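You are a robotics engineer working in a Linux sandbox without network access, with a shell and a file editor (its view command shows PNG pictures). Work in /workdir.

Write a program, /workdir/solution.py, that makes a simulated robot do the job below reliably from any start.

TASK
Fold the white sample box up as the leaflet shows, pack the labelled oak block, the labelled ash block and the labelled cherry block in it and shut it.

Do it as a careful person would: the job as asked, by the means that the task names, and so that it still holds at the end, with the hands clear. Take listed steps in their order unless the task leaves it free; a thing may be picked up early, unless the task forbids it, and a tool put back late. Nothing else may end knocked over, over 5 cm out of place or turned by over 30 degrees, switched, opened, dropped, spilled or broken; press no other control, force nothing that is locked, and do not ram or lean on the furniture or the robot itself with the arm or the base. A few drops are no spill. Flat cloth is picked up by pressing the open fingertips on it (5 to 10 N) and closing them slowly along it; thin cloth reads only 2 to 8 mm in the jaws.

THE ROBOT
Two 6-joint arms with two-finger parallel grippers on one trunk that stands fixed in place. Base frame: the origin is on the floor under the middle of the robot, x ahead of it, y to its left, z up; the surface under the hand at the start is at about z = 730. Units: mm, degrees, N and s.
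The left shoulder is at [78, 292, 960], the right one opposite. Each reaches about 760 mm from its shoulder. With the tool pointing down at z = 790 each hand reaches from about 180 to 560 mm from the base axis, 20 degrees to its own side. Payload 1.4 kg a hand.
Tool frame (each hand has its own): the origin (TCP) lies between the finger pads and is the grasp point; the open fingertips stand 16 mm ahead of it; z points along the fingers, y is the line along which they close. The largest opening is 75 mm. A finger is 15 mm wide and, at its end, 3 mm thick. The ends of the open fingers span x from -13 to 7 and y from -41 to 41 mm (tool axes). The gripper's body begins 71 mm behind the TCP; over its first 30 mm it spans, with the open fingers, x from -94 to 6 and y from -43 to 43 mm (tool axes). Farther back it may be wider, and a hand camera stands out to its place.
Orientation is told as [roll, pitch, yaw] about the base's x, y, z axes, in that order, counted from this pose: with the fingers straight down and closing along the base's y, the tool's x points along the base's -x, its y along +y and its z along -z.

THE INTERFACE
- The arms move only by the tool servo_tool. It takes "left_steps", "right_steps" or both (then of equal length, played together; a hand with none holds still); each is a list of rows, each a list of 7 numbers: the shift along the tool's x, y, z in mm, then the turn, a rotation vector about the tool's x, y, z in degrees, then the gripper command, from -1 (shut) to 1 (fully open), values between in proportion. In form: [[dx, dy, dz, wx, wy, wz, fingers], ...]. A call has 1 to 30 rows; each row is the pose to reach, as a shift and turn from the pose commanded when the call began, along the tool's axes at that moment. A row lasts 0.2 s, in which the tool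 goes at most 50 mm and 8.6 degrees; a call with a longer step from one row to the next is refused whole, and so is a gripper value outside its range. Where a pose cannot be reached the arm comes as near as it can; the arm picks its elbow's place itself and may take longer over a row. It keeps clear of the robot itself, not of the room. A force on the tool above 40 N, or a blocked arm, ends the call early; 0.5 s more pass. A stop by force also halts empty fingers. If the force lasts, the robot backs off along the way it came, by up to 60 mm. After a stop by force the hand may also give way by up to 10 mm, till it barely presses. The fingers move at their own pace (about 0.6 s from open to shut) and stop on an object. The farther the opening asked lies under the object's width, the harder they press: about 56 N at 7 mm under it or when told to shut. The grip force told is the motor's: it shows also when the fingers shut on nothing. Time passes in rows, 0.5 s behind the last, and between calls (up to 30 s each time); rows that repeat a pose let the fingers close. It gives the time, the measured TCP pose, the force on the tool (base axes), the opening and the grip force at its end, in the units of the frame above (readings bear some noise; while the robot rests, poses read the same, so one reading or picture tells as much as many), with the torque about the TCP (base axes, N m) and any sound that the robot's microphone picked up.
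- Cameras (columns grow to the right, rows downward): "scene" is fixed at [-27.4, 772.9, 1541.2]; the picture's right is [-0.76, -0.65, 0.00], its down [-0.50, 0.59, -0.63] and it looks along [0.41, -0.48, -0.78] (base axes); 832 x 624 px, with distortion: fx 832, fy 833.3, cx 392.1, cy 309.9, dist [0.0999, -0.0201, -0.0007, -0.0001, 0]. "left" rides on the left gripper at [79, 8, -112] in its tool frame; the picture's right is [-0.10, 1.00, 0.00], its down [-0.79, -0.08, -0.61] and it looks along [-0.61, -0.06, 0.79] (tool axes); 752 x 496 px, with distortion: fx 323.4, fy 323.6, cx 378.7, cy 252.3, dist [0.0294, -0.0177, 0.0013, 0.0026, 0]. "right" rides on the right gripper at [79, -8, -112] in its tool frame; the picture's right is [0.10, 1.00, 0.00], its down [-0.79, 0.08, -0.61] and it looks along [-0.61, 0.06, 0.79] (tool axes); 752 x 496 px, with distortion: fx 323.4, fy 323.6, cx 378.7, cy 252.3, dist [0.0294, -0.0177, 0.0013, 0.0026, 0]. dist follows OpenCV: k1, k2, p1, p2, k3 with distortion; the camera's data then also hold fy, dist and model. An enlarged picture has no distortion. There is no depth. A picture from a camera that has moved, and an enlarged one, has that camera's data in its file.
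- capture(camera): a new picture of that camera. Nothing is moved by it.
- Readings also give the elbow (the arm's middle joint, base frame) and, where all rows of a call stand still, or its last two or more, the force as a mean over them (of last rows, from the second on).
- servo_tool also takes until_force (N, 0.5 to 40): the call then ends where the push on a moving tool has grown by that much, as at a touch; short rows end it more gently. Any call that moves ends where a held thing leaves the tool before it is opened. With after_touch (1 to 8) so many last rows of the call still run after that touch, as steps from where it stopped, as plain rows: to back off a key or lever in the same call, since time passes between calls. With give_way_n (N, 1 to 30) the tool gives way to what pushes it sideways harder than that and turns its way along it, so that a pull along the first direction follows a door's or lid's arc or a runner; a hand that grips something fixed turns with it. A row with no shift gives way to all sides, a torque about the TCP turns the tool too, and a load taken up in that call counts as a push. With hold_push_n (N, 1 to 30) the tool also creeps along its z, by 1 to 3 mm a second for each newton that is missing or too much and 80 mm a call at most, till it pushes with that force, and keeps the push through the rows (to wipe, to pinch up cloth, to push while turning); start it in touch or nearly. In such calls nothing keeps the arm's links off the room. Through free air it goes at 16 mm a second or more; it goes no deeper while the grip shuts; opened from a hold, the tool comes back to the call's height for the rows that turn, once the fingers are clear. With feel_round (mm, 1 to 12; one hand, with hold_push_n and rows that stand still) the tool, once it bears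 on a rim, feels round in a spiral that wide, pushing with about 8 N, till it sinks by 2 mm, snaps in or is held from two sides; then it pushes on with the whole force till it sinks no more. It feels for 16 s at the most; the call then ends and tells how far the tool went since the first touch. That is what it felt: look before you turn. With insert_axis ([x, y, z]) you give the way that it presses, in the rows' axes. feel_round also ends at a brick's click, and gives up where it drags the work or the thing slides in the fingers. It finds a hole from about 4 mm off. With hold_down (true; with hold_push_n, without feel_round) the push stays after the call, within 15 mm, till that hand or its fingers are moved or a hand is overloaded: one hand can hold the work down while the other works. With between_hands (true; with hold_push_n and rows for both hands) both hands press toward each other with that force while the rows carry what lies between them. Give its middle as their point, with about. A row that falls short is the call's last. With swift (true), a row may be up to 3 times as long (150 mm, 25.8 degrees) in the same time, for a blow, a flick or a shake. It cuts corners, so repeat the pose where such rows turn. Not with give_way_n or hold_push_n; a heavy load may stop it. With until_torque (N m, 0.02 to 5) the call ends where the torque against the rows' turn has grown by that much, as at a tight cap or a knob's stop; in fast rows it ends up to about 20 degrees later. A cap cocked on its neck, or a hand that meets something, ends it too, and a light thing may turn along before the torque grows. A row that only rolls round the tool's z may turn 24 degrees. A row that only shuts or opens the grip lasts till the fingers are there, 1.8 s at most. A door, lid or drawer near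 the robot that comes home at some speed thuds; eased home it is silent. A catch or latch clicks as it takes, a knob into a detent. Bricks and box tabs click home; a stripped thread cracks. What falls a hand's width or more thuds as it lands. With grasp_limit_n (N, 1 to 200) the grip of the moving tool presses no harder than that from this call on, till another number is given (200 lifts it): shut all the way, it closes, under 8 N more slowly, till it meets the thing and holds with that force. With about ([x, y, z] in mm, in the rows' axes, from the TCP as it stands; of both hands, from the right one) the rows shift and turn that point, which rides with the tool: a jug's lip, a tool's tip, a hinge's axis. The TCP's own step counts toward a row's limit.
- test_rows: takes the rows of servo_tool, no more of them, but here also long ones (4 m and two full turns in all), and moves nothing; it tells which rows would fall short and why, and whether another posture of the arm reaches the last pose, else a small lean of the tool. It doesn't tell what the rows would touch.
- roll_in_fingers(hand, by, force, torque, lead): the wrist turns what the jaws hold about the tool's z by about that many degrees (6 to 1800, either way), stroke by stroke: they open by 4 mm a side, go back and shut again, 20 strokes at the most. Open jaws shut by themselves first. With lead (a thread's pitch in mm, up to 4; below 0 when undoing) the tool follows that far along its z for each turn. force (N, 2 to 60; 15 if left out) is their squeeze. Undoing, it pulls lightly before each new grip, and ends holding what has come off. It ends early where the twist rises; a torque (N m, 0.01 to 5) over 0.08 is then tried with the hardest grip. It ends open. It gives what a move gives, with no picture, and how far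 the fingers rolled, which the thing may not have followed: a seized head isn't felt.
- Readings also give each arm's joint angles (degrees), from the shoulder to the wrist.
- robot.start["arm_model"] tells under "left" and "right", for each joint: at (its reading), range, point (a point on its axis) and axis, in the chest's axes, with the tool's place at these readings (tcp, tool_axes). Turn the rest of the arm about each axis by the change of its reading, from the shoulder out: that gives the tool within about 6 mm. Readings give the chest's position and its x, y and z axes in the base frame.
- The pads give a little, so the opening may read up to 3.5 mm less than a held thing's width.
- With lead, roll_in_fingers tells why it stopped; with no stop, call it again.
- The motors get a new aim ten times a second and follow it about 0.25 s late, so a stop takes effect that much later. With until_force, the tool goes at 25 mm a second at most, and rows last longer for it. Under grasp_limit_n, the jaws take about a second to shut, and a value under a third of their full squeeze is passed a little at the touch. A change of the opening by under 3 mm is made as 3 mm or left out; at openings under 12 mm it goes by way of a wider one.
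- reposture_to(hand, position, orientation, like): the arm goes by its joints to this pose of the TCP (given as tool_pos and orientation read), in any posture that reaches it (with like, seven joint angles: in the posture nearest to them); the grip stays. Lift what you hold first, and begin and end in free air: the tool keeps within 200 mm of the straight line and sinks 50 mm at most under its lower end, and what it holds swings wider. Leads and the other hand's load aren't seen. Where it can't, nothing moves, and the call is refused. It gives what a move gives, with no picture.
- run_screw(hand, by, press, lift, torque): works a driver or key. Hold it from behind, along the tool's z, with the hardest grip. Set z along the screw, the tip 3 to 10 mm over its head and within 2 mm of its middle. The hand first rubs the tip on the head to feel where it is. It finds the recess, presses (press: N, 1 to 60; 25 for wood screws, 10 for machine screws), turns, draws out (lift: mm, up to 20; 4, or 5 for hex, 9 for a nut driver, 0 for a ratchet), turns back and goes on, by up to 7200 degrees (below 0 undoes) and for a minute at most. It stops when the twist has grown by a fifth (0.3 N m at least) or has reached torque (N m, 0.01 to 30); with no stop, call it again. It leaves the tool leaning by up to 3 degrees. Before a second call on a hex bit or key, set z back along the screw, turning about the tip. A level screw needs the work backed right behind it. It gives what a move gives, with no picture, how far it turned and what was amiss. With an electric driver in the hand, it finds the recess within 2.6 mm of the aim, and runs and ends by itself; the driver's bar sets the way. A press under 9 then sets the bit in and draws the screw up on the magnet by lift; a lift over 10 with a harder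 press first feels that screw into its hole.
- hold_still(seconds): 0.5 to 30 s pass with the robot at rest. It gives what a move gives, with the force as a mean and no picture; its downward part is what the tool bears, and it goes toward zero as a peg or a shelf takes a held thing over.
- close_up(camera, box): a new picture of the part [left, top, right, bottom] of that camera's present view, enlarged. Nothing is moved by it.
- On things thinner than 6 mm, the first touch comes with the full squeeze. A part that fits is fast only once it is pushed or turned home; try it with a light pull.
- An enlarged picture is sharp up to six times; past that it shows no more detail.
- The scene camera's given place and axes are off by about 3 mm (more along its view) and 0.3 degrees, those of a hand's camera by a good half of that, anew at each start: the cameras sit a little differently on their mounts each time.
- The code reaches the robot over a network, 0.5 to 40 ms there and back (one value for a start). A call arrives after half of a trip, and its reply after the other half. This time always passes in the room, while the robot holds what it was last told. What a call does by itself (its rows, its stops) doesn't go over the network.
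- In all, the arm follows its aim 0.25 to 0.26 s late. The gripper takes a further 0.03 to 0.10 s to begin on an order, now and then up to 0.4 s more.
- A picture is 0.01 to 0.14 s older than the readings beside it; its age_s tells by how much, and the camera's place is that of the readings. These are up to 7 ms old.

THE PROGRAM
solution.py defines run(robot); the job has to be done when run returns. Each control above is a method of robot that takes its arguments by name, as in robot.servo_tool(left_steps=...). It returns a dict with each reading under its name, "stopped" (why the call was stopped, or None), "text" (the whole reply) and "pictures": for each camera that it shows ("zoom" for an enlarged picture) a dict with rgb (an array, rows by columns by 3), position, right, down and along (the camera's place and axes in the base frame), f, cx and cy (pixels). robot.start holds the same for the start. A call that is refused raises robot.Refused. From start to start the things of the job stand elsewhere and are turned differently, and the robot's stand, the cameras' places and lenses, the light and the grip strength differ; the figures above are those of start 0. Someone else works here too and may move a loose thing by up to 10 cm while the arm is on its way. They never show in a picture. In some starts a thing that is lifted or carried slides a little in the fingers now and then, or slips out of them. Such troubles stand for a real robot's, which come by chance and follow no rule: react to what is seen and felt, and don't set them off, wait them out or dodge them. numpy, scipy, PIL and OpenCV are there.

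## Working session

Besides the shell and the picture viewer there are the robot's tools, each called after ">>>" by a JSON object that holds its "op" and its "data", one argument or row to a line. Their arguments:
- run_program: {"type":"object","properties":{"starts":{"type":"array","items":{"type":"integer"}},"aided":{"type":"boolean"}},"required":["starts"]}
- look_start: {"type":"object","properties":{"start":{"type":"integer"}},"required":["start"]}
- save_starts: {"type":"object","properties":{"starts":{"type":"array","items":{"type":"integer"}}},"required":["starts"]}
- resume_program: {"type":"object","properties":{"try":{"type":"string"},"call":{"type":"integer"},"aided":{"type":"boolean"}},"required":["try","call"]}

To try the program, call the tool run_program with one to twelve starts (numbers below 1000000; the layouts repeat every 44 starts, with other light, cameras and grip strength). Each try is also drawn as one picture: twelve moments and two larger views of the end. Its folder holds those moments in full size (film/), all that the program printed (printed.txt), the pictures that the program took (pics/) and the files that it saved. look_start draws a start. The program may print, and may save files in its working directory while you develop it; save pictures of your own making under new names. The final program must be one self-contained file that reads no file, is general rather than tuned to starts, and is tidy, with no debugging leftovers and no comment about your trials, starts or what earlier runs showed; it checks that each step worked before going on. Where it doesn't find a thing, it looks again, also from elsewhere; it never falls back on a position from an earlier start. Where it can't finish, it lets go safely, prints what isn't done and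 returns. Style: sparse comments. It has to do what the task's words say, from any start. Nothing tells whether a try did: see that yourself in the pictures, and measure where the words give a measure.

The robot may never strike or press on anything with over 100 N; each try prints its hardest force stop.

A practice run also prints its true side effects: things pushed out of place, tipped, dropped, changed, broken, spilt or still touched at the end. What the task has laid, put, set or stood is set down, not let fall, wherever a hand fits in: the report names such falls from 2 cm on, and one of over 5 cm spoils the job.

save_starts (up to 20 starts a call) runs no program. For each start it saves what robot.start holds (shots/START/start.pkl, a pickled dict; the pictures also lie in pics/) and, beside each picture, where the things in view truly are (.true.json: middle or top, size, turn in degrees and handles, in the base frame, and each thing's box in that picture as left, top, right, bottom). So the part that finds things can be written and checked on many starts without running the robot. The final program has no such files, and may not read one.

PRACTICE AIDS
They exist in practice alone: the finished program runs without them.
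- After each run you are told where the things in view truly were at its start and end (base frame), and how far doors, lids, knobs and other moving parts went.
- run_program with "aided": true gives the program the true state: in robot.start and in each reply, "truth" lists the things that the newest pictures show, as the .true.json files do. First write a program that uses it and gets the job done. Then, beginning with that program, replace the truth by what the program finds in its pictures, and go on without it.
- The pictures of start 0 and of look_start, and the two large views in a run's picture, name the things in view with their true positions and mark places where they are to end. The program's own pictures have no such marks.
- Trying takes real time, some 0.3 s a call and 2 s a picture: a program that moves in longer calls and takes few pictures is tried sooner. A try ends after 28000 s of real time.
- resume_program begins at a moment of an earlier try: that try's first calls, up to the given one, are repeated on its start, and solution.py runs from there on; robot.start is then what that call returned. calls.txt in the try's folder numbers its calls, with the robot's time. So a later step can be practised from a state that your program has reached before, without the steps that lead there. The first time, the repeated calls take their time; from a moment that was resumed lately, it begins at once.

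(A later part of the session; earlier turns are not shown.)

View /workdir/view/sheet.png

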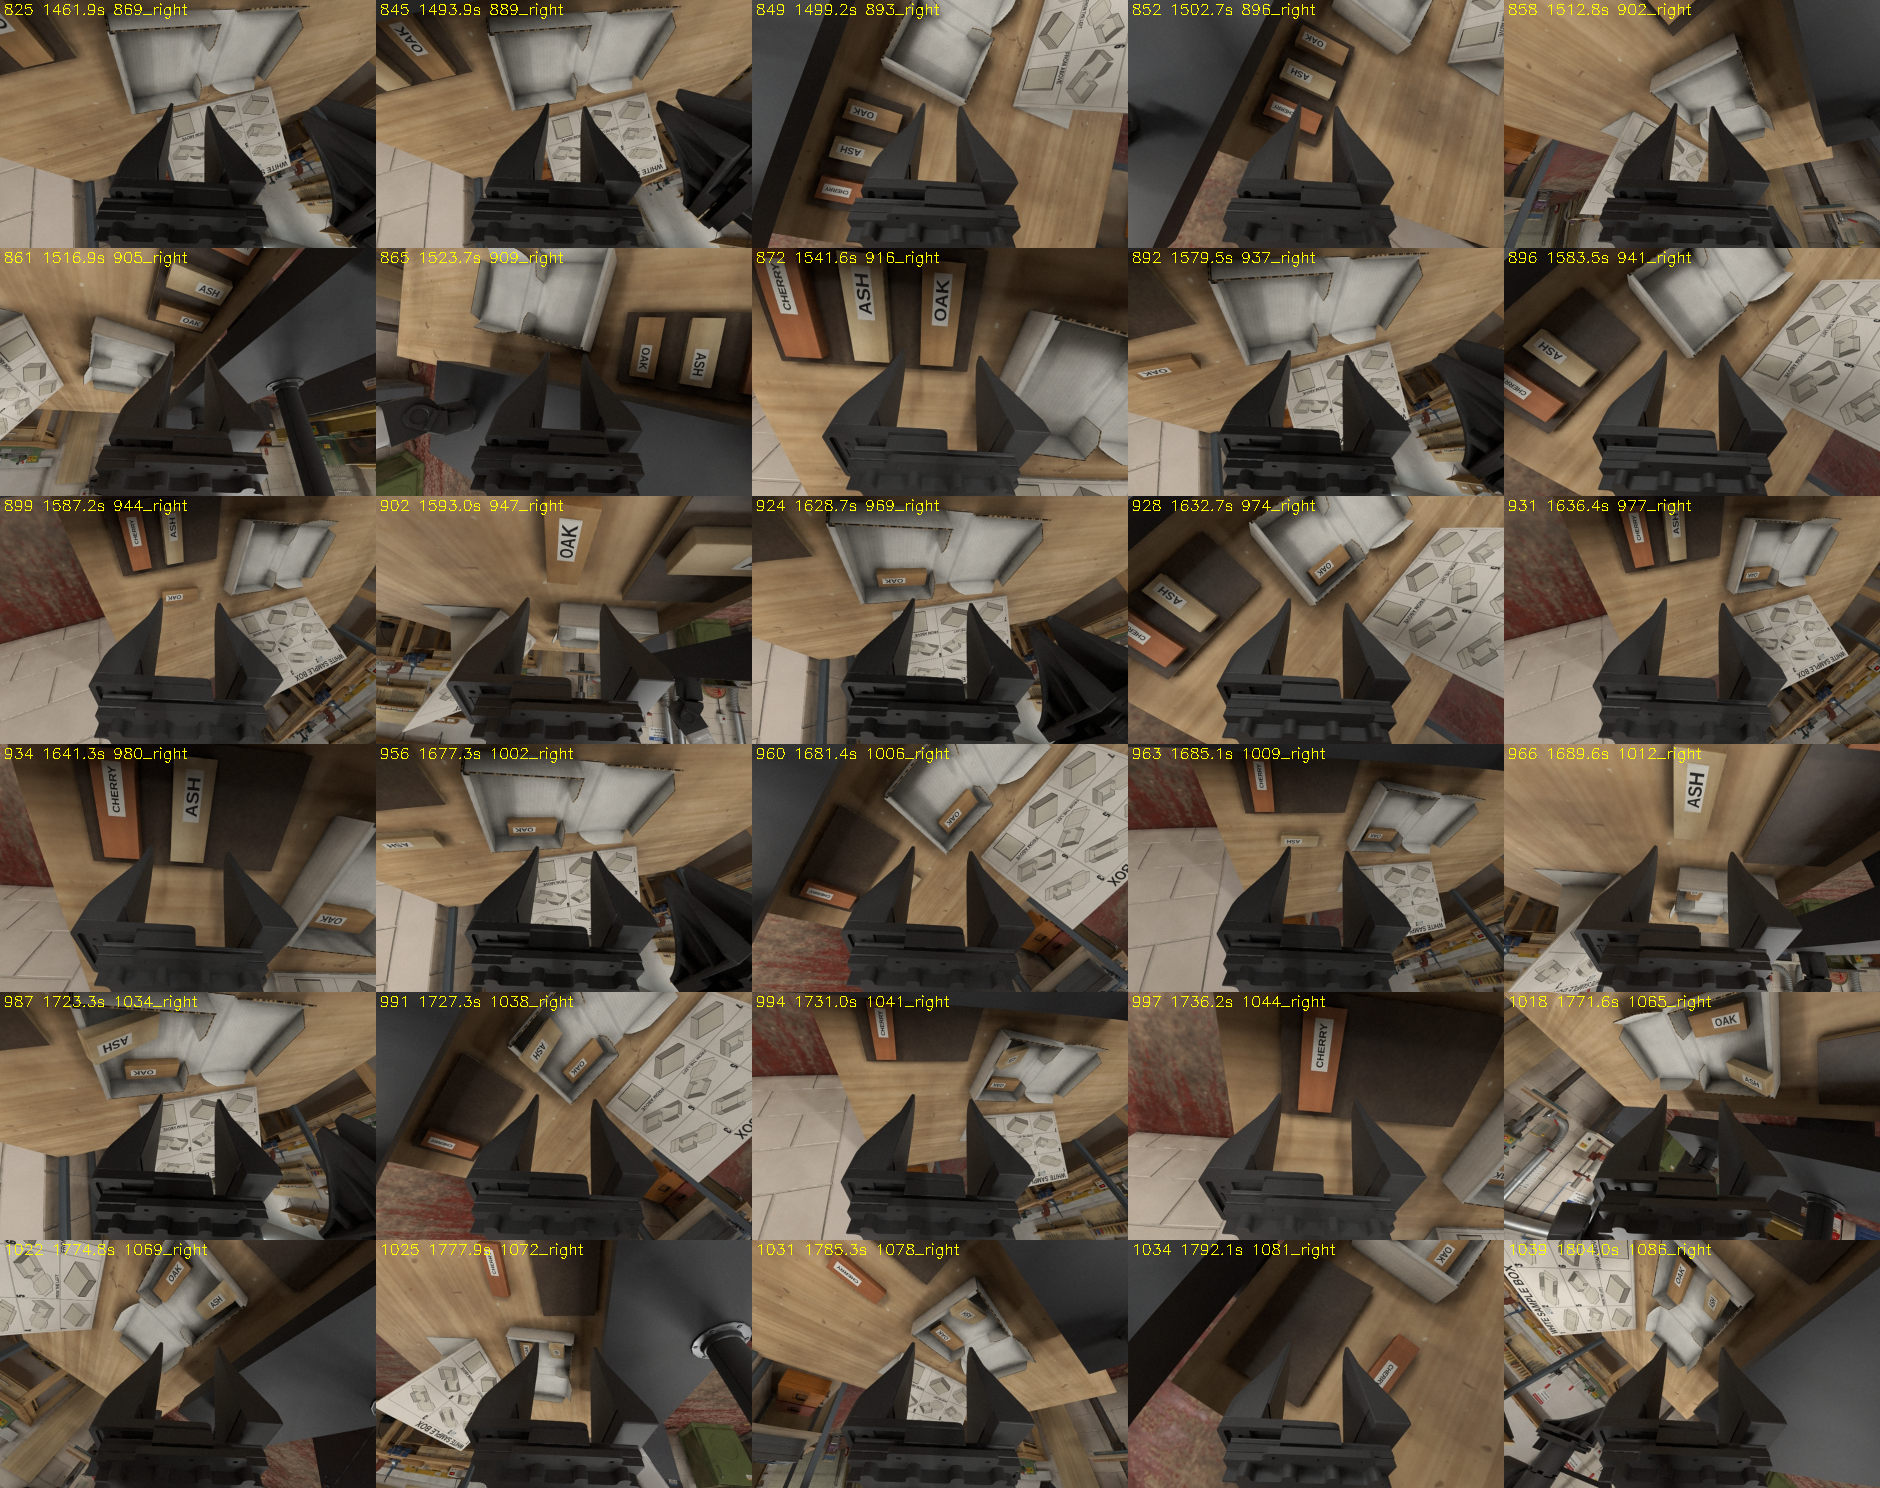

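```bash
cd /workdir; cat src/main.py; grep -n "^class \|^def \|    def " src/cell.py src/place.py src/find.py src/see.py src/core.py src/plan.py src/lid.py src/fold.py src/model.py | cut -c1-170; sed -n 955,1000p runs/095_start1763/calls.txt | tr '\n' ';'
```

```text
# ---------------------------------------------------------------- the job

STEPS = [('finding the things', survey), ('folding the sides up', fold_sides), ('folding the ears in', fold_ears),
         ('raising the front wall', raise_front), ('locking the front wall', roll_front),
         ("folding the lid's flaps", fold_lid_flaps), ('packing the blocks', pack), ('shutting the lid', shut)]


def recover(cell):
    """After a step has failed: hands off, and a fresh look at the whole box."""
    let_go(cell)
    for arm in cell.arms.values():
        with suppress(Trouble):
            park(cell, arm)
    if cell.table_edge:
        cell.failures.clear()
        with suppress(Trouble):
            check(cell, *[name for name in CREASES if name not in cell.locked | {'top'}])


def run(robot):
    cell, steps, setbacks = Cell(robot), list(STEPS), []  #F
    cell, steps, setbacks = *begin(robot, list(STEPS)), []  #D
    while steps and len(setbacks) < 3:
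        try:
            stage(cell, steps)  #D
            steps[0][1](cell)
            steps.pop(0)
        except (Trouble, robot.Refused, ValueError) as trouble:
            note('SETBACK', traceback.format_exc()[-900:])  #D
            setbacks.append(trouble)
            recover(cell)
    for arm in cell.arms.values():
        with suppress(Trouble):
            park(cell, arm)
    if steps:
        print('Not done: %s (%s).' % (', '.join(name for name, _ in steps), setbacks[-1]))
    else:
        print('The box is folded, packed and shut.')
    finish(cell)  #D
src/cell.py:4:class Cell:
src/cell.py:7:    def __init__(self, robot):
src/cell.py:15:    def other(self, arm):
src/cell.py:18:    def card(self, names=PANELS, above=8.0):
src/cell.py:21:    def order(self, control, **arguments):
src/cell.py:26:    def wait(self, seconds=0.5):
src/cell.py:29:    def look(self, name):
src/cell.py:32:    def zoom(self):
src/cell.py:40:def in_sight(cameras, points):
src/cell.py:47:def lookouts(arm, middle, distances, slants, count=4000):
src/cell.py:58:def go_look(cell, arm, points, earlier=(), distances=(270, 400), slants=(15, 50), focus=None):
src/cell.py:82:def check(cell, *worked):
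src/cell.py:105:def glance(cell, arm):
src/cell.py:123:def calibrate(cell):
src/cell.py:153:def scout(cell, arm, spot, earlier=(), radius=130):
src/cell.py:161:def blocks_in(cell, view, spot, span):
src/cell.py:172:def find_board(cell, views):
src/cell.py:189:def survey(cell):
src/place.py:8:class Work:
src/place.py:12:    def __init__(self, cell, arm, *manner):
src/place.py:15:    def strain(self, spots):
src/place.py:19:    def perform(self, hold=None):
src/place.py:35:    def frame(self):
src/place.py:38:    def go(self, *aims, **options):
src/place.py:41:    def row(self, aim):
src/place.py:45:    def follow(self, *aims):
src/place.py:48:    def come(self):
src/place.py:52:    def sight(self):
src/place.py:59:    def blame(self):
src/place.py:64:    def stand(self, aim, press, sideways=NONE):
src/place.py:69:    def touch(self, aim, press=7.0):
src/place.py:76:    def step_off(self, aim, height):
src/place.py:79:    def where(self, at):
src/place.py:83:def footholds(spots, opening, leans=(-15, 0, 15, 25, 35, 42)):
src/place.py:88:def capped(margin):
src/place.py:92:class Holds:
src/place.py:95:    def __init__(self, aims, press, during=slice(None), card=None, lead=102.0):
src/place.py:100:    def reachable(self, cell, box, arm):
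src/place.py:110:    def best(self, reachable, work, own, ahead, card, ceiling, floor):
src/place.py:127:def standing_on(spots, press):
src/place.py:131:class Job:
src/place.py:134:    def __init__(self, cell, works, moving=(), sweep=(), *holds):
src/place.py:141:    def rate_works(self, box):
src/place.py:155:    def rate(self, box, only=None):
src/place.py:174:class Both:
src/place.py:177:    def __init__(self, first, second):
src/place.py:180:    def rate(self, box):
src/place.py:185:def fits(cell, box, points):
src/place.py:192:def better_place(cell, job, least):
src/place.py:219:def standing(cell):
src/place.py:223:def best_on_way(cell, job, goal):
src/place.py:232:class Wall(Work):
src/place.py:235:    def __init__(self, cell, arm, name, along, flip, lean):
src/place.py:241:    def ways(cls, cell, name, leans):
src/place.py:245:    def aim(self, angle=90.0, opening=1.0):
src/place.py:248:    def astride(self, height):
src/place.py:253:    def outline(self):
src/place.py:256:    def take(self):
src/place.py:264:    def leave(self):
src/place.py:270:    def run(self):
src/place.py:275:def gripping(cell, name):
src/place.py:279:def carry(cell, goal):
src/place.py:299:class Slide(Work):
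src/place.py:303:    def __init__(self, cell, arm, hold):
src/place.py:307:    def outline(self):
src/place.py:311:def slide(cell, goal):
src/place.py:327:def let_go(cell):
src/place.py:340:def attempt(cell, action, *worked):
src/place.py:354:def arrange(cell, job, least=8.0):
src/place.py:372:def perform(cell, job, worked, least=4.0):
src/find.py:8:def find_leaflet(views):
src/find.py:17:def leaflet_block(frame, width=215):
src/find.py:21:def top_view(view, points):
src/find.py:27:def find_table_edge(cell, views):
src/find.py:45:def colour_at(view, frame, xs, ys):
src/find.py:50:def block_under(view, label, misfit):
src/find.py:52:    def median(frame, xs, ys):
src/find.py:55:    def step(frame):
src/find.py:69:def find_blocks(view, middle, span, height):
src/find.py:85:def distinct(blocks):
src/see.py:8:def edges_of(outline, owner=0, creases=(), spacing=7.0, hole=False):
src/see.py:20:def gathered(rows):
src/see.py:24:def picked(table, index):
src/see.py:28:def panel_map():
src/see.py:43:def box_edges(box, angles, eye, names=NAMES):
src/see.py:67:class View:
src/see.py:71:    def __init__(self, cell, name, picture):
src/see.py:89:    def locate(self):
src/see.py:95:    def reset(self):
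src/see.py:99:    def project(self, points):
src/see.py:104:    def cover(self):
src/see.py:119:    def chamfer(self):
src/see.py:131:    def spots(self, points, along):
src/see.py:141:    def evidence(self, points, along, slack):
src/see.py:148:    def score(self, points, along, slack, chance=0.3):
src/see.py:152:    def misfits(self, edges, slack):
src/see.py:158:        def whiteness(shift):
src/see.py:172:def camera_pose(picture):
src/see.py:176:def turning(points, pull, axes, pivots):
src/see.py:181:def places(views, edges, frame, span, turn, step):
src/see.py:199:def search(*arguments):
src/see.py:207:def refine(cell, views, slacks, leeway, calibrate=False, shift=30.0, names=NAMES):
src/see.py:256:def support(cell, views, names=NAMES):
src/see.py:266:def register(cell, views, view):
src/see.py:282:def bent(name, angle):
src/see.py:288:def bend_of(angles, name):
src/see.py:292:def scan(cell, views, angles, name, loose):
src/see.py:294:    def score(trial):
src/see.py:313:def locate(cell, views, names=NAMES):
src/see.py:315:    def edges(eye):
src/see.py:329:def fit_creases(cell, views, worked):
src/see.py:346:def track(cell, views, worked):
src/core.py:18:class Trouble(Exception):
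src/core.py:22:class NoWay(Trouble):
src/core.py:28:def vec(*values):
src/core.py:32:def unit(v):
src/core.py:36:def rv(degrees):
src/core.py:40:def turn_of(R):
src/core.py:48:def T(R=np.eye(3), p=NONE):
src/core.py:55:def inv(M):
src/core.py:59:def apply(M, points):
src/core.py:63:def about(point, degrees):
src/core.py:68:def squared(R):
src/core.py:73:def blend(A, B, share):
src/core.py:78:def gap(A, B):
src/core.py:82:def flat_pose(x, y, yaw, z=TABLE):
src/core.py:86:def yaw_of(M):
src/core.py:90:def wrap(angle, period=360.0):
src/core.py:94:def cos(degrees):
src/core.py:98:def sin(degrees):
src/core.py:116:def stacked(aims):
src/core.py:120:def moved(frame, aim):
src/core.py:124:def lifted(aim, height):
src/core.py:128:def pressing(aim, press, sideways=NONE):
src/core.py:132:def placed(point, R, at=TIP):
src/core.py:136:def leaning(heading, lean):
src/core.py:141:def sole(lean):
src/core.py:145:class Kinematics:
src/core.py:146:    def __init__(self, model, chest):
src/core.py:160:    def chain(self, q):
src/core.py:171:    def pose(self, q):
src/core.py:174:    def torques(self, q, force, at):
src/core.py:179:    def shape(self, poses):
src/core.py:187:        def ray(rise):
src/core.py:203:    def inverse(self, poses):
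src/core.py:211:class Arm:
src/core.py:214:    def __init__(self, cell, hand):
src/core.py:224:    def read(self, name):
src/core.py:227:    def joints(self):
src/core.py:230:    def read_pose(self):
src/core.py:234:    def restart(self):
src/core.py:238:    def pose(self):
src/core.py:241:    def goal(self):
src/core.py:244:    def command(self, q, torque):
src/core.py:253:    def reaches(self, aim):
src/core.py:256:    def solve(self, pose):
src/core.py:259:    def row(self, aim):
src/core.py:263:    def move(self, *aims, step=30.0, turn=6.0, hold=0, ease=False, **options):
src/core.py:283:    def follow(self, aims, limit=8.0, gain=0.7, **options):
src/core.py:294:    def swing(self, *stops, pace=7.0):
src/core.py:302:    def grip(self, opening, hold=0, **options):
src/core.py:306:    def settle(self, within=1.5):
src/core.py:320:    def send(self, rows, **options):
src/core.py:353:    def anchor(self):
src/plan.py:19:def balls(arm, poses, opening):
src/plan.py:29:def outside(points, low, high):
src/plan.py:34:def apart(centres, points):
src/plan.py:39:def between(centres, others):
src/plan.py:45:def bulk(arm, q=None):
src/plan.py:50:def body_room(arm, centres):
src/plan.py:58:def room(cell, arm, poses, opening, at_block=False):
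src/plan.py:72:def loaded(cell, arm, aims):
src/plan.py:81:def backed(pose, distance):
src/plan.py:85:def raised(pose, height):
src/plan.py:89:def way_room(cell, arm, stops, others):
src/plan.py:98:def posture(arm, pose):
src/plan.py:103:def route(cell, arm, start, end, others):
src/plan.py:125:def convoy(cell, *orders):
src/plan.py:151:def travel(cell, arm, pose):
src/plan.py:155:def retreat(cell, arm, distance):
src/plan.py:169:def park(cell, arm):
src/plan.py:174:def bring(cell, arm, aim, *later):
src/plan.py:184:def bring_both(cell, arm, aim, others_aim):
src/lid.py:9:def lid_angles(slope):
src/lid.py:14:def lid_frame(slope):
src/lid.py:19:def lid_slope(cell):
src/lid.py:23:def front_holds(cell, slope, during=slice(None)):
src/lid.py:29:class LidWork(Work):
src/lid.py:32:    def perform(self, hold):
src/lid.py:45:    def free_front(self):
src/lid.py:51:class Lift(LidWork):
src/lid.py:54:    def __init__(self, cell, arm, side, splay):
src/lid.py:58:    def grasped(self, slope, opening=0.0):
src/lid.py:64:    def outline(self):
src/lid.py:69:    def run(self):
src/lid.py:86:class Poke(Work):
src/lid.py:90:    def __init__(self, cell, arm, side, lean):
src/lid.py:94:    def beside(self, slope, off=0.0, squeeze=0.0):
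src/lid.py:101:    def outline(self):
src/lid.py:105:def tuck_props():
src/lid.py:114:class Push(LidWork):
src/lid.py:118:    def __init__(self, cell, arm, side, lean):
src/lid.py:122:    def behind(self, slope, off=34.0, squeeze=0.0, push=1.3, gap=0.0, tilt=TILT):
src/lid.py:133:    def atop(self, slope, push):
src/lid.py:137:    def first_slope(self):
src/lid.py:140:    def outline(self):
src/lid.py:146:    def perform(self, hold, prop):
src/lid.py:150:    def together(self, *steps):
src/lid.py:156:    def run(self):
src/lid.py:177:    def lag(self, aim):
src/lid.py:180:    def press_home(self, start, prop):
src/lid.py:182:        def propping(slope, gap):
src/lid.py:208:class Press(Push):
src/lid.py:211:    def outline(self):
src/lid.py:214:    def perform(self, prop):
src/lid.py:221:class Shutting:
src/lid.py:224:    def __init__(self, cell):
src/lid.py:231:    def rate(self, box):
src/lid.py:244:def lifting(cell):
src/lid.py:249:def blocks_in_sight(cell):
src/lid.py:253:def shut(cell):
src/fold.py:11:class Flap(Work):
src/fold.py:14:    def __init__(self, cell, arm, name, shift, flip, lean, tilt):
src/fold.py:25:    def ways(cls, cell, name, leans=(0,), tilts=(0,), span=None):
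src/fold.py:31:    def aim(self, reach, height, tilt, width, push=0.0, lift=0.0, finger=1):
src/fold.py:37:    def tip(self, finger=1):
src/fold.py:41:    def off_line(self, spots):
src/fold.py:45:class Pinch(Flap):
src/fold.py:49:    def __init__(self, *manner):
src/fold.py:54:    def straddle(self, inset, tilt, width, press=0.0, share=1.0, opening=None):
src/fold.py:60:    def flat(self, width, press, opening=None):
src/fold.py:63:    def land(self):
src/fold.py:69:    def outline(self):
src/fold.py:73:    def firmest(self):
src/fold.py:82:    def run(self):
src/fold.py:115:class FrontPinch(Pinch):
src/fold.py:120:class Nip(Pinch):
src/fold.py:124:    def holding(self, angle, width, press=1.0):
src/fold.py:130:    def outline(self):
src/fold.py:133:    def run(self):
src/fold.py:151:class Hook(Flap):
src/fold.py:155:    def behind(self, angle, moment=0.0):
src/fold.py:160:    def strain(self, spots):
src/fold.py:163:    def edge(self, gap):
src/fold.py:167:    def outline(self):
src/fold.py:170:    def run(self):
src/fold.py:181:class Tilt(Wall):
src/fold.py:185:    def outline(self):
src/fold.py:188:    def run(self):
src/fold.py:197:def chain(front, top, inner, back=0.0):
src/fold.py:204:class Front(Flap):
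src/fold.py:207:    def grasped(self, front, top, depth, opening=0.0, load=0.0):
src/fold.py:211:    def strain(self, spots):
src/fold.py:214:    def rest(self):
src/fold.py:217:    def clasp(self):
src/fold.py:223:    def release(self, aim, way):
src/fold.py:228:class Raise(Front):
src/fold.py:234:    def riding(self, front, top, inner, push=0.0, width=30.0, gap=0.0):
src/fold.py:240:    def outline(self):
src/fold.py:245:    def run(self):
src/fold.py:264:class Crease(Front):
src/fold.py:268:    def astride(self, back=0.0):
src/fold.py:276:    def outline(self):
src/fold.py:280:    def radius(self):
src/fold.py:284:    def run(self):
src/fold.py:310:class Roll(Flap):
src/fold.py:314:    def behind(self, front, bend, off=0.0, load=1.0):
src/fold.py:323:    def wiping(self, height, extra=0.0, push=1.2):
src/fold.py:330:    def strain(self, spots):
src/fold.py:333:    def rest(self):
src/fold.py:336:    def squeeze(self, width, press=0.0, opening=None, tilt=0.0, height=14.0):
src/fold.py:339:    def outline(self):
src/fold.py:343:    def perform(self, hold, ridge):
src/fold.py:350:    def roll(self, front, bend):
src/fold.py:375:    def run(self):
src/fold.py:379:    def clamp(self):
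src/fold.py:394:    def latched(self):
src/fold.py:397:    def seat(self, ridge):
src/fold.py:422:class Reroll(Roll):
src/fold.py:425:    def outline(self):
src/fold.py:428:    def astride(self):
src/fold.py:431:    def roll(self, front, bend):
src/fold.py:436:def on_ridge():
src/fold.py:449:class Ear(Work):
src/fold.py:452:    def __init__(self, cell, arm, name, flip, lean):
src/fold.py:462:    def ways(cls, cell, name):
src/fold.py:465:    def aim(self, angle, opening):
src/fold.py:470:    def astride(self, height):
src/fold.py:474:    def strain(self, spots):
src/fold.py:477:    def outline(self):
src/fold.py:481:    def run(self):
src/fold.py:503:def bend(cell, name, stroke, goal, least):
src/fold.py:515:def curling(cell, name):
src/fold.py:527:def curl(cell, name):
src/fold.py:531:def side_stroke(cell, name):
src/fold.py:538:def ear_stroke(cell, name):
src/fold.py:544:def tuck_stroke(cell, name):
src/fold.py:552:def fold_sides(cell):
src/fold.py:557:def fold_ears(cell):
src/fold.py:562:def square_sides(cell):
src/fold.py:568:def stand_front(cell):
src/fold.py:570:    def raising():
src/fold.py:588:def raise_front(cell):
src/fold.py:593:def roll_front(cell):
src/fold.py:615:def fold_lid_flaps(cell):
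src/model.py:8:def mirrored(points):
src/model.py:12:def make_panels():
src/model.py:26:        def half(points):
src/model.py:47:def family(name):
src/model.py:51:def panel_frames(angles):
src/model.py:62:def face_samples(spacing=12.0):
src/model.py:76:def card_points(angles, names=PANELS, above=8.0):
955 1677.2 s capture;956 1677.3 s capture;957 1677.4 s close_up;958 1680.4 s servo_tool;959 1681.4 s hold_still;960 1681.4 s capture;961 1684.1 s servo_tool;962 1685.1 s hold_still;963 1685.1 s capture;964 1688.6 s servo_tool;965 1689.6 s hold_still;966 1689.6 s capture;967 1691.3 s servo_tool;968 1692.6 s servo_tool;969 1693.9 s servo_tool;970 1695.5 s servo_tool;971 1697.8 s servo_tool;972 1699.3 s servo_tool;973 1701.0 s servo_tool;974 1705.2 s servo_tool;975 1706.5 s servo_tool;976 1707.8 s servo_tool;977 1710.0 s servo_tool;978 1711.3 s servo_tool;979 1712.6 s servo_tool;980 1714.5 s servo_tool;981 1715.6 s servo_tool;982 1717.0 s servo_tool;983 1718.9 s servo_tool;984 1722.2 s servo_tool;985 1723.2 s hold_still;986 1723.2 s capture;987 1723.3 s capture;988 1723.4 s close_up;989 1726.3 s servo_tool;990 1727.3 s hold_still;991 1727.3 s capture;992 1730.0 s servo_tool;993 1731.0 s hold_still;994 1731.0 s capture;995 1735.2 s servo_tool;996 1736.2 s hold_still;997 1736.2 s capture;998 1737.9 s servo_tool;999 1739.2 s servo_tool;1000 1740.5 s servo_tool;
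```

```bash
cd /workdir; cat src/find.py; cat src/model.py
```

```text
# ---------------------------------------------------------------- the things round the box

SHEET = T(rv((0, 30, 0)) @ np.array([(0, 0, -1), (-1, 0, 0), (0, 1, 0)]), 3 * UP)
SHEET_OUTLINE = mirrored([(209, 0), (209, 300)])


def find_leaflet(views):
    edges = gathered(edges_of(SHEET_OUTLINE, spacing=16))
    frame, score = flat_pose(680, 180, 0), 0.0
    for span, turn, step in (((200, 300), 40, 16), (20, 6, 5)):
        M = frame @ SHEET
        frame, score = search(views, lambda eye: (apply(M, edges.points), edges.along @ M[:3, :3].T), frame, span, turn, step)
    return frame, score


def leaflet_block(frame, width=215):
    return frame @ T(rv((0, 30, 0))), vec(-2, -width, -120), vec(200, width, 310)


def top_view(view, points):
    """The picture's colours at these points, and whether they are in sight."""
    colours = cv2.remap(view.rgb, view.project(points)[0].astype(np.float32), None, cv2.INTER_LINEAR).astype(np.float32)
    return colours, view.spots(points, UP)[3] > 0


def find_table_edge(cell, views):
    """How far from the robot the table begins: there wood falls off to something darker."""
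    xs = np.arange(180.0, cell.box[0, 3] - 50, 3)
    points = np.stack(np.meshgrid(xs, np.arange(-350.0, 550, 6), [TABLE]), -1)[:, :, 0]
    board, *corners = cell.obstacles['board']
    bare, votes = outside(apply(inv(board), points), *corners) > 25, 0
    for view in views:
        colours, seen = top_view(view, points)
        red, blue, seen = colours[..., 0] + 8, colours[..., 2] + 8, seen & bare
        votes += (seen[:, 4:] & seen[:, :-4] & (red[:, 4:] > 1.35 * red[:, :-4]) & (red[:, 4:] > 1.25 * blue[:, 4:])).sum(0)
    return xs[votes.argmax() + 2] if votes.max() > 40 else xs[0]


Block = namedtuple('Block', 'name pose misfit')
BLOCKS = {'oak': 0.21, 'ash': 0.09, 'cherry': 0.38}  # how much redder than its label each wood is
BLOCK, LABEL, LABEL_PLACE, BOARD = vec(110, 42, 18), vec(50, 18), 20.0, vec(140, 250, 12)


def colour_at(view, frame, xs, ys):
    colours, seen = top_view(view, apply(frame, np.stack(np.meshgrid(xs, ys, [0.0]), -1)[:, :, 0]))
    return np.log(colours[seen] + 8) if seen.any() else np.full((1, 3), np.nan)


def block_under(view, label, misfit):
    """The block that bears this label, if it is one; the label lies nearer to one end."""
    def median(frame, xs, ys):
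        return np.median(colour_at(view, frame, xs, ys), 0)

    def step(frame):
        profile = np.array([median(frame, (x,), 0.7 * rim) for x in np.arange(29.0, 54, 2)])
        return np.nan_to_num(np.linalg.norm(profile[3:] - profile[:-3], axis=1), nan=0.12).max()
    paper, rim = colour_at(view, label, np.arange(-22, 23.0), np.arange(-6, 7.0)), np.arange(-20, 21.0, 2)
    white, wood = np.percentile(paper, 85, axis=0), [median(label, rim, (y, y + 2)) for y in (-16, 14)]
    tint = np.nanmean(wood + [white * np.nan], 0) - white if not np.isnan(wood).all() else NONE
    lettered, unlike = white[1] - np.percentile(paper[:, 1], 8) > 0.35, wood[0] - wood[1]
    if not (lettered and tint[0] - tint[2] > 0.14) or np.ptp(unlike) > 0.2 or np.abs(unlike).max() > 0.8:
        return None
    frame = max((label, label @ flat_pose(0, 0, 180, 0)), key=step)
    name = min(BLOCKS, key=lambda name: abs(BLOCKS[name] - tint[0] + tint[1]))
    return Block(name, frame @ T(p=(-LABEL_PLACE, 0, -BLOCK[2] / 2)), misfit)


def find_blocks(view, middle, span, height):
    """The labelled blocks whose tops are at about this height, round the middle."""
    steps = np.arange(-span, span, 0.7)
    colours, seen = top_view(view, np.stack(np.meshgrid(middle[0] + steps, middle[1] + steps, [height]), -1)[:, :, 0])
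    logs = np.log(cv2.GaussianBlur(colours, (0, 0), 1.5) + 25)
    tint, found = np.where(seen, logs[..., 2] - logs[..., 0], -9), []
    for level in np.arange(-0.7, 0.25, 0.03):
        for contour in cv2.findContours((tint > level).astype(np.uint8), cv2.RETR_LIST, cv2.CHAIN_APPROX_SIMPLE)[0]:
            centre, size, yaw = cv2.minAreaRect(contour)
            misfit = np.abs(np.sort(size)[::-1] * 0.7 - LABEL).sum() + 30 * (1 - cv2.contourArea(contour) / (np.prod(size) + 1))
            if misfit < 12:
                label = flat_pose(*(middle[:2] - span + 0.7 * vec(*centre)), yaw + 90 * (size[1] > size[0]), height)
                found.append(block_under(view, label, misfit))
    return distinct(block for block in found if block and block.pose[0, 3] > PLATFORM[1][0] + 25)


def distinct(blocks):
    kept = []
    for block in sorted(blocks, key=lambda block: block.misfit):
        labels = [apply(other.pose, (LABEL_PLACE, 0, 0)) for other in kept]
        if all(np.linalg.norm(apply(block.pose, (LABEL_PLACE, 0, 0)) - label) > 30 for label in labels):
            kept.append(block)
    return kept

# ---------------------------------------------------------------- the blank
# Box axes: u across the box, v from its front toward the lid, w up from the table.

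CARD = 3.0


def mirrored(points):
    return points + [(-u, v) for u, v in points[::-1]]


def make_panels():
    """name: (parent, point on the crease, crease axis, outline, outline edges that are creases)"""
    panels = {
        'base': (None, None, None, mirrored([(96.5, -86.5), (96.5, 86.5)]), range(4)),
        'front': ('base', (0, -86.5), (-1, 0), mirrored([(97.5, -134.7), (97.5, -86.5)]), (1, 3)),
        'top': ('front', (0, -134.7), (-1, 0), mirrored([(93.2, -141.4), (93.2, -134.7)]), (1, 3)),
        'inner': ('top', (0, -141.4), (-1, 0),
                  mirrored([(35.0, -186.0), (37.0, -189.2), (68.2, -189.2), (70.2, -186.0), (90.3, -186.0),
                            (93.0, -141.4)]), (5,)),
        'back': ('base', (0, 86.5), (1, 0), mirrored([(96.2, 86.5), (96.2, 134.7)]), (1, 3)),
        'lid': ('back', (0, 134.7), (1, 0), mirrored([(92.2, 134.7), (92.2, 297.2)]), range(4)),
        'tuck': ('lid', (0, 297.2), (1, 0), mirrored([(86.7, 297.2), (75.3, 336.3)]), (3,)),
    }
    for tag, s in (('+', 1), ('-', -1)):
        def half(points):
            return [(s * u, v) for u, v in points]
        panels['side' + tag] = ('base', (s * 96.5, 0), (0, -s),
                                half([(96.5, -83.2), (143.5, -83.2), (143.5, 83.2), (96.5, 83.2)]), (0, 2, 3))
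        panels['front ear' + tag] = ('side' + tag, (0, -83.2), (-1, 0),
                                     half([(99.6, -83.2), (99.6, -142.2), (131.8, -142.2), (141.8, -122.0),
                                           (141.8, -83.2)]), (4,))
        panels['back ear' + tag] = ('side' + tag, (0, 83.2), (1, 0),
                                    half([(99.6, 83.2), (99.6, 138.3), (132.0, 138.3), (141.8, 118.3),
                                          (141.8, 83.2)]), (4,))
        panels['wing' + tag] = ('lid', (s * 92.2, 0), (0, -s),
                                half([(92.2, 140.7), (99.5, 142.0), (107.0, 147.3), (115.3, 156.5),
                                      (123.5, 169.3), (131.7, 185.3), (131.7, 274.5), (92.2, 290.2)]), (7,))
    return panels


PANELS = make_panels()
CREASES = [name for name in PANELS if name != 'base']
SLOTS = [[(s * 34.4, -77.2), (s * 70.8, -77.2), (s * 70.8, -81.7), (s * 34.4, -81.7)] for s in (1, -1)]


def family(name):
    return [name] + [kin for child in CREASES if PANELS[child][0] == name for kin in family(child)]


def panel_frames(angles):
    """For each panel, the motion that takes its place in the flat blank to its folded place."""
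    frames = {'base': np.eye(4)}
    for name in CREASES:
        parent, point, axis = PANELS[name][:3]
        p = np.array([*point, CARD / 2])
        R = rv(np.array([*axis, 0.0]) * angles.get(name, 0.0))
        frames[name] = frames[parent] @ T(R, p - R @ p)
    return frames


def face_samples(spacing=12.0):
    samples = {}
    for name, panel in PANELS.items():
        outline = np.array(panel[3], np.float32)
        low, high = outline.min(0), outline.max(0)
        u, v = (np.linspace(a, b, int((b - a) / spacing) + 2) for a, b in zip(low, high))
        samples[name] = np.array([(x, y, CARD / 2) for x in u for y in v
                                  if cv2.pointPolygonTest(outline, (float(x), float(y)), True) > -2])
    return samples


FACE_POINTS = face_samples()


def card_points(angles, names=PANELS, above=8.0):
    """Points of the panels that stand up from the table, in box axes."""
    frames = panel_frames(angles)
    points = np.concatenate([apply(frames[name], FACE_POINTS[name]) for name in names])
    return np.r_[points[points[:, 2] > above], [(0, 0, -500)]]
```

```bash
cd /workdir; sed -n 1,82p src/place.py; sed -n 325,375p src/place.py; sed -n 100,143p src/core.py; sed -n 211,360p src/core.py
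```

```text
# ---------------------------------------------------------------- placing and holding the box

Choice = namedtuple('Choice', 'score work holds')
HOLD_WIDTH = 30.0


class Work:
    """One way for one hand to do a job on the box. Its aims are in box axes."""
    cost = 0.0

    def __init__(self, cell, arm, *manner):
        self.cell, self.arm, self.fix, self.key = cell, arm, np.eye(4), (type(self), arm, *manner)

    def strain(self, spots):
        """What it costs to have the box held at these spots."""
        return 0.0

    def perform(self, hold=None):
        """Runs the work; with a hold, the other hand presses the box down meanwhile."""
        cell, holder = self.cell, Work(self.cell, self.cell.other(self.arm))
        if hold is None:
            self.come()
            return self.run()
        bring_both(cell, self.arm, moved(cell.box, self.outline()[0]), moved(cell.box, lifted(hold, 25)))
        glance(cell, holder.arm)
        holder.touch(hold, -hold.force[2])
        holder.go(pressing(hold, -hold.force[2]))
        self.sight()
        self.arm.brace = holder.arm, moved(cell.box, pressing(hold, -hold.force[2]))
        self.run()
        self.arm.brace = None
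        holder.step_off(hold, 30)

    def frame(self):
        return T(p=UP * self.arm.floor) @ self.cell.box @ self.fix

    def go(self, *aims, **options):
        self.arm.move(*[moved(self.frame(), aim) for aim in aims], **options)

    def row(self, aim):
        self.arm.opening = aim.opening
        return self.arm.row(moved(self.frame(), aim))

    def follow(self, *aims):
        self.arm.follow([moved(self.frame(), aim) for aim in aims], step=8)

    def come(self):
        bring(self.cell, self.arm, *[moved(self.cell.box, aim) for aim in self.outline()])
        glance(self.cell, self.arm)

    def sight(self):
        """Corrects this hand's aims by what its camera sees while the other hand has the box."""
        box = self.cell.box
        with suppress(Trouble):
            glance(self.cell, self.arm)
        self.fix, self.cell.box = inv(box) @ self.cell.box, box

    def blame(self):
        """What it costs that this way, or ways like it, have failed."""
        return sum(6 * count * np.mean([a == b for a, b in zip(key, self.key)]) ** 3
                   for key, count in self.cell.failures.items() if key[:2] == self.key[:2])

    def stand(self, aim, press, sideways=NONE):
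        self.go(lifted(aim, 8), step=15, ease=True)
        self.arm.settle()
        self.go(lifted(aim, 0), *(pressing(aim, n) for n in (2, 4, 8) if n < press), pressing(aim, press, sideways), step=3)

    def touch(self, aim, press=7.0):
        """Stands on the aim, and learns from what is felt how this arm's heights are off."""
        self.stand(aim, press)
        error = self.where(aim.at)[2] - apply(pressing(aim, press).pose, aim.at)[2]
        self.arm.floor = np.clip(self.arm.floor + np.clip(error, -6, 6), -9, 9)
        note('   touch', self.arm.hand, round(error, 1), round(self.arm.floor, 1))  #D

    def step_off(self, aim, height):
        self.go(pressing(aim, 3), lifted(aim, 4), lifted(aim, height), step=15)

    def where(self, at):
        return apply(inv(self.frame()) @ self.arm.pose(), at)




def let_go(cell):
    for arm in cell.arms.values():
        arm.brace, arm.laden = None, False
    for arm in sorted(cell.arms.values(), key=lambda arm: np.linalg.norm(arm.force)):
        if apply(arm.pose(), TIP)[2] < TABLE + 60 or apart(balls(arm, arm.pose()[None], arm.opening), cell.card()) < 5:
            with suppress(Trouble):
                arm.move(Aim(arm.pose()))
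            with suppress(Trouble):
                arm.grip(75.0, hold=1, grasp_limit_n=200)
            with suppress(Trouble):
                retreat(cell, arm, 70)


def attempt(cell, action, *worked):
    """Whether the action ran through; lets go if not, and looks at what has come of it."""
    try:
        action()
        through = True
    except Trouble:  #F
    except Trouble as trouble:  #D
        note('TROUBLE', trouble); peek(cell)  #D
        let_go(cell)
        through = False
    check(cell, *worked)
    return through


def arrange(cell, job, least=8.0):
    """How to do the job; the box is slid elsewhere first if the arms have too little room."""
    for _ in range(5):
        choice = job.rate(cell.box)
        goal = None if choice.score >= least else better_place(cell, job, choice.score + 3)
        if goal is None:
            break
        attempt(cell, lambda: (carry if standing(cell) else slide)(cell, goal), *standing(cell))
        least -= 1.5
    else:
        choice = job.rate(cell.box)
    if choice.score < -4 - 6 * cell.failures.total():
        raise Trouble('the arms have no room at the box')
    cell.chosen = choice.work.key
    tell(cell, choice)  #D
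    return choice


def perform(cell, job, worked, least=4.0):
    checkpoint(cell)  #D
    _, work, holds = arrange(cell, job, least)
    return attempt(cell, lambda: work.perform(*holds), *worked)


# ---------------------------------------------------------------- the arms

DOWN = np.diag([-1.0, 1.0, -1.0])
TIP = vec(1.5, 0, 16)
JOINTS = [0, 1, 3, 4, 5, 6]
STIFFNESS = np.radians([80, 80, 80, 10, 10, 10])  # N m per degree
FRICTION = vec(0.25, 1.0, 0.6, 0.5, 0.48, 0.42)  # degrees of lag
SAG = vec(0, 0, -0.3, 0, 0, 0)
GIVE = 0.16  # mm per N that the readings don't show

# A pose of the tool, the force it is to exert at the tool point `at`, and its opening.
Aim = namedtuple('Aim', 'pose force at opening', defaults=(NONE, TIP, None))


def stacked(aims):
    return Aim(*(np.array(column, float) for column in zip(*aims)))


def moved(frame, aim):
    return aim._replace(pose=frame @ aim.pose, force=aim.force @ frame[:3, :3].T)


def lifted(aim, height):
    return aim._replace(pose=T(p=UP * height) @ aim.pose, force=NONE)


def pressing(aim, press, sideways=NONE):
    return aim._replace(pose=T(p=-UP * GIVE * press) @ aim.pose, force=sideways - press * UP)


def placed(point, R, at=TIP):
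    return T(R, np.asarray(point, float) - R @ at)


def leaning(heading, lean):
    """Fingers level with each other, pointing down and by `lean` toward the heading."""
    return rv([0, 0, heading]) @ rv([0, -lean, 0]) @ DOWN


def sole(lean):
    return vec(1.5 + 5.5 * np.clip(lean / 5, -1, 1), 0, 16)

class Arm:
    """Plans in true coordinates and makes up for joint offsets, friction and softness."""

    def __init__(self, cell, hand):
        start = cell.robot.start
        self.cell, self.hand = cell, hand
        self.kin = Kinematics(start['arm_model'][hand], vec(0, 0, round(start['chest position'][2])))
        self.offset, self.bias, self.lag = np.zeros(6), SAG, FRICTION.copy()
        self.opening, self.adrift, self.laden = self.read('opening'), False, False
        self.rest, self.brace, self.floor = vec(-15, -5, 95, 70, 90, 0), None, 0.0
        self.mount = inv(self.kin.pose(self.joints())) @ camera_pose(start['pictures'][hand])
        self.restart()

    def read(self, name):
        return self.cell.reply[f'{self.hand}_{name}']

    def joints(self):
        return np.array(self.read('joint angles'))[JOINTS]

    def read_pose(self):
        roll, pitch, yaw = self.read('orientation')
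        return T(rv([0, 0, yaw]) @ rv([0, pitch, 0]) @ rv([roll, 0, 0]) @ DOWN, self.read('tool_pos'))

    def restart(self):
        self.sent, self.q = self.read_pose(), self.joints()
        self.side, self.torque, self.force = np.zeros(6), np.zeros(6), NONE

    def pose(self):
        return self.kin.pose(self.joints() + self.offset)

    def goal(self):
        return self.kin.pose(self.q + self.offset)

    def command(self, q, torque):
        self.side = np.clip(self.side + (q - self.q) / 0.05, -1, 1)
        self.q, self.torque = q, torque
        row = {self: (self.kin.pose(q + self.bias + self.lag * self.side + torque / STIFFNESS), self.opening)}
        if self.brace:
            arm, hold = self.brace
            row.update(arm.command(arm.q, arm.kin.torques(arm.q, hold.force - self.force * (0.5, 0.5, 0), hold.at)))
        return row

    def reaches(self, aim):
        return self.kin.inverse(aim.pose[None])[1][0] > -4

    def solve(self, pose):
        return self.kin.inverse(pose[None])[0][0] - self.offset

    def row(self, aim):
        q, self.force = self.solve(aim.pose), aim.force
        return self.command(q, self.kin.torques(q, aim.force, aim.at))

    def move(self, *aims, step=30.0, turn=6.0, hold=0, ease=False, **options):
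        """Goes through the aims in straight lines, as far as the arm reaches."""
        rows, reached = [], list(takewhile(self.reaches, aims))
        for aim in reached:
            A, B, torque, force = self.goal() @ T(p=aim.at), aim.pose @ T(p=aim.at), self.torque, self.force
            change = np.abs(self.kin.torques(self.q, aim.force, aim.at) - torque).max()
            count = int(np.ceil(max(*np.divide(gap(A, B), (step, turn)), change / 0.7, 1.0) - 0.01))
            self.opening = self.opening if aim.opening is None else aim.opening
            shares = np.arange(1, count + 1) / count
            if ease and aim is aims[-1]:
                shares = np.r_[shares[:-1], 1 - vec(0.45, 0.15, 0.03, 0) / count]
            for share in shares:
                q = self.solve(blend(A, B, share) @ T(p=-aim.at))
                self.force = force + share * (aim.force - force)
                rows.append(self.command(q, torque + share * (self.kin.torques(q, aim.force, aim.at) - torque)))
        if rows:
            self.send(rows + rows[-1:] * hold, **options)
        if len(reached) < len(aims):
            raise Trouble('a pose is out of the %s arm\'s reach' % self.hand)

    def follow(self, aims, limit=8.0, gain=0.7, **options):
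        """Goes from aim to aim against a load, adding what force it takes to stay on the way."""
        extra = NONE
        for aim in aims:
            self.move(aim._replace(force=aim.force + extra), **options)
            SPY.watch and told(SPY.watch, 'step %s' % (aim.force + extra).round(1), True)  #D
            levers = self.kin.torques(self.q, np.eye(3), aim.at)
            give = levers / STIFFNESS @ levers.T * np.radians(1000) + GIVE * np.eye(3)
            extra = extra + gain * np.linalg.solve(give, apply(aim.pose, aim.at) - apply(self.pose(), aim.at))
            extra = extra * min(1, limit / np.linalg.norm(extra))

    def swing(self, *stops, pace=7.0):
        rows = []
        for q in stops:
            start = self.q
            count = int(np.ceil(max(np.abs((q - start) / [0.8, 0.8, 1, 1, 1, 1.2]).max() / pace, 1)))
            rows += [self.command(start + (q - start) * (i + 1) / count, np.zeros(6)) for i in range(count)]
        self.send(rows, grasp_limit_n=200)

    def grip(self, opening, hold=0, **options):
        self.opening = opening
        self.send([self.command(self.q, self.torque)] * (1 + hold), **options)

    def settle(self, within=1.5):
        """In free air, corrects what the readings say is left of the way."""
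        for _ in range(2):
            shift, turn = gap(self.pose() @ T(p=TIP), self.goal() @ T(p=TIP))
            if shift < within and turn < 0.4 * within:
                return
            error = np.clip(self.q - self.joints(), -1.2, 1.2)
            before = self.bias + self.lag * self.side
            self.side = np.where(np.abs(error) > 0.25, np.sign(error), self.side)
            self.bias = np.clip(self.bias + 0.5 * error, -1.2, 1.2)
            after = self.bias + self.lag * self.side
            self.send([{self: (self.kin.pose(self.q + before + (after - before) * share), self.opening)}
                       for share in (0.55, 0.8, 0.93, 1.0)])

    def send(self, rows, **options):
        """Each row tells the pose to command and the opening, for this arm and for one that braces it."""
        arms, again, stride = list(rows[0]), 0, 49.0
        while rows:
            steps, last = [], {arm: arm.sent for arm in arms}
            for row in rows:
                count = int(max(max(np.divide(gap(last[arm], row[arm][0]), (stride, 8.4))) for arm in arms)) + 1
                steps += [{arm: (blend(last[arm], row[arm][0], (i + 1) / count), row[arm][1]) for arm in arms}
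                          for i in range(count)]
                last = {arm: row[arm][0] for arm in arms}
            tables, rows = {}, steps[30:]
            for arm in arms:
                back, table = inv(arm.sent), tables.setdefault(arm.hand + '_steps', [])
                for arm.sent, opening in (step[arm] for step in steps[:30]):
                    D = back @ arm.sent
                    table.append([float(x) for x in (*D[:3, 3], *turn_of(D[:3, :3]), np.clip(opening / 37.5 - 1, -1, 1))])
            reply = self.cell.order('servo_tool', **tables, **options)
            short = [float(mm) + 4 * float(degrees)
                     for mm, degrees in re.findall(r'short by ([\d.]+) mm and ([\d.]+) degrees', reply['text'])]
            for arm in arms:
                arm.adrift |= bool(short)
            if reply['stopped']:
                for arm in self.cell.arms.values():
                    arm.sent, arm.adrift = arm.read_pose(), True
            # A pad that merely comes off the card stops the call too; the push is then built up again gently.
            parted = re.search(r'row (\d+).*left the tool', reply['stopped'] or '')
            if parted and not self.laden and again < 4:
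                rows, again, stride = steps[max(int(parted.group(1)) - 2, 0):], again + 1, 10.0
            elif reply['stopped'] or max(short, default=0) > 12 or 'would meet' in reply['text']:
                for arm in arms:
                    arm.restart()
                raise Trouble('the %s arm was stopped' % self.hand)

    def anchor(self):
        """In free air after a stop: commands a known pose, from which the rows count again."""
        R = self.sent[:3, :3] @ DOWN
        angles = np.degrees([np.arctan2(R[2, 1], R[2, 2]), -np.arcsin(R[2, 0]), np.arctan2(R[1, 0], R[0, 0])])
        with suppress(self.cell.robot.Refused):
            self.cell.order('reposture_to', hand=self.hand, position=self.sent[:3, 3].tolist(), orientation=angles.tolist(),
                            like=list(self.read('joint angles')))
            self.adrift, self.bias = False, SAG
```

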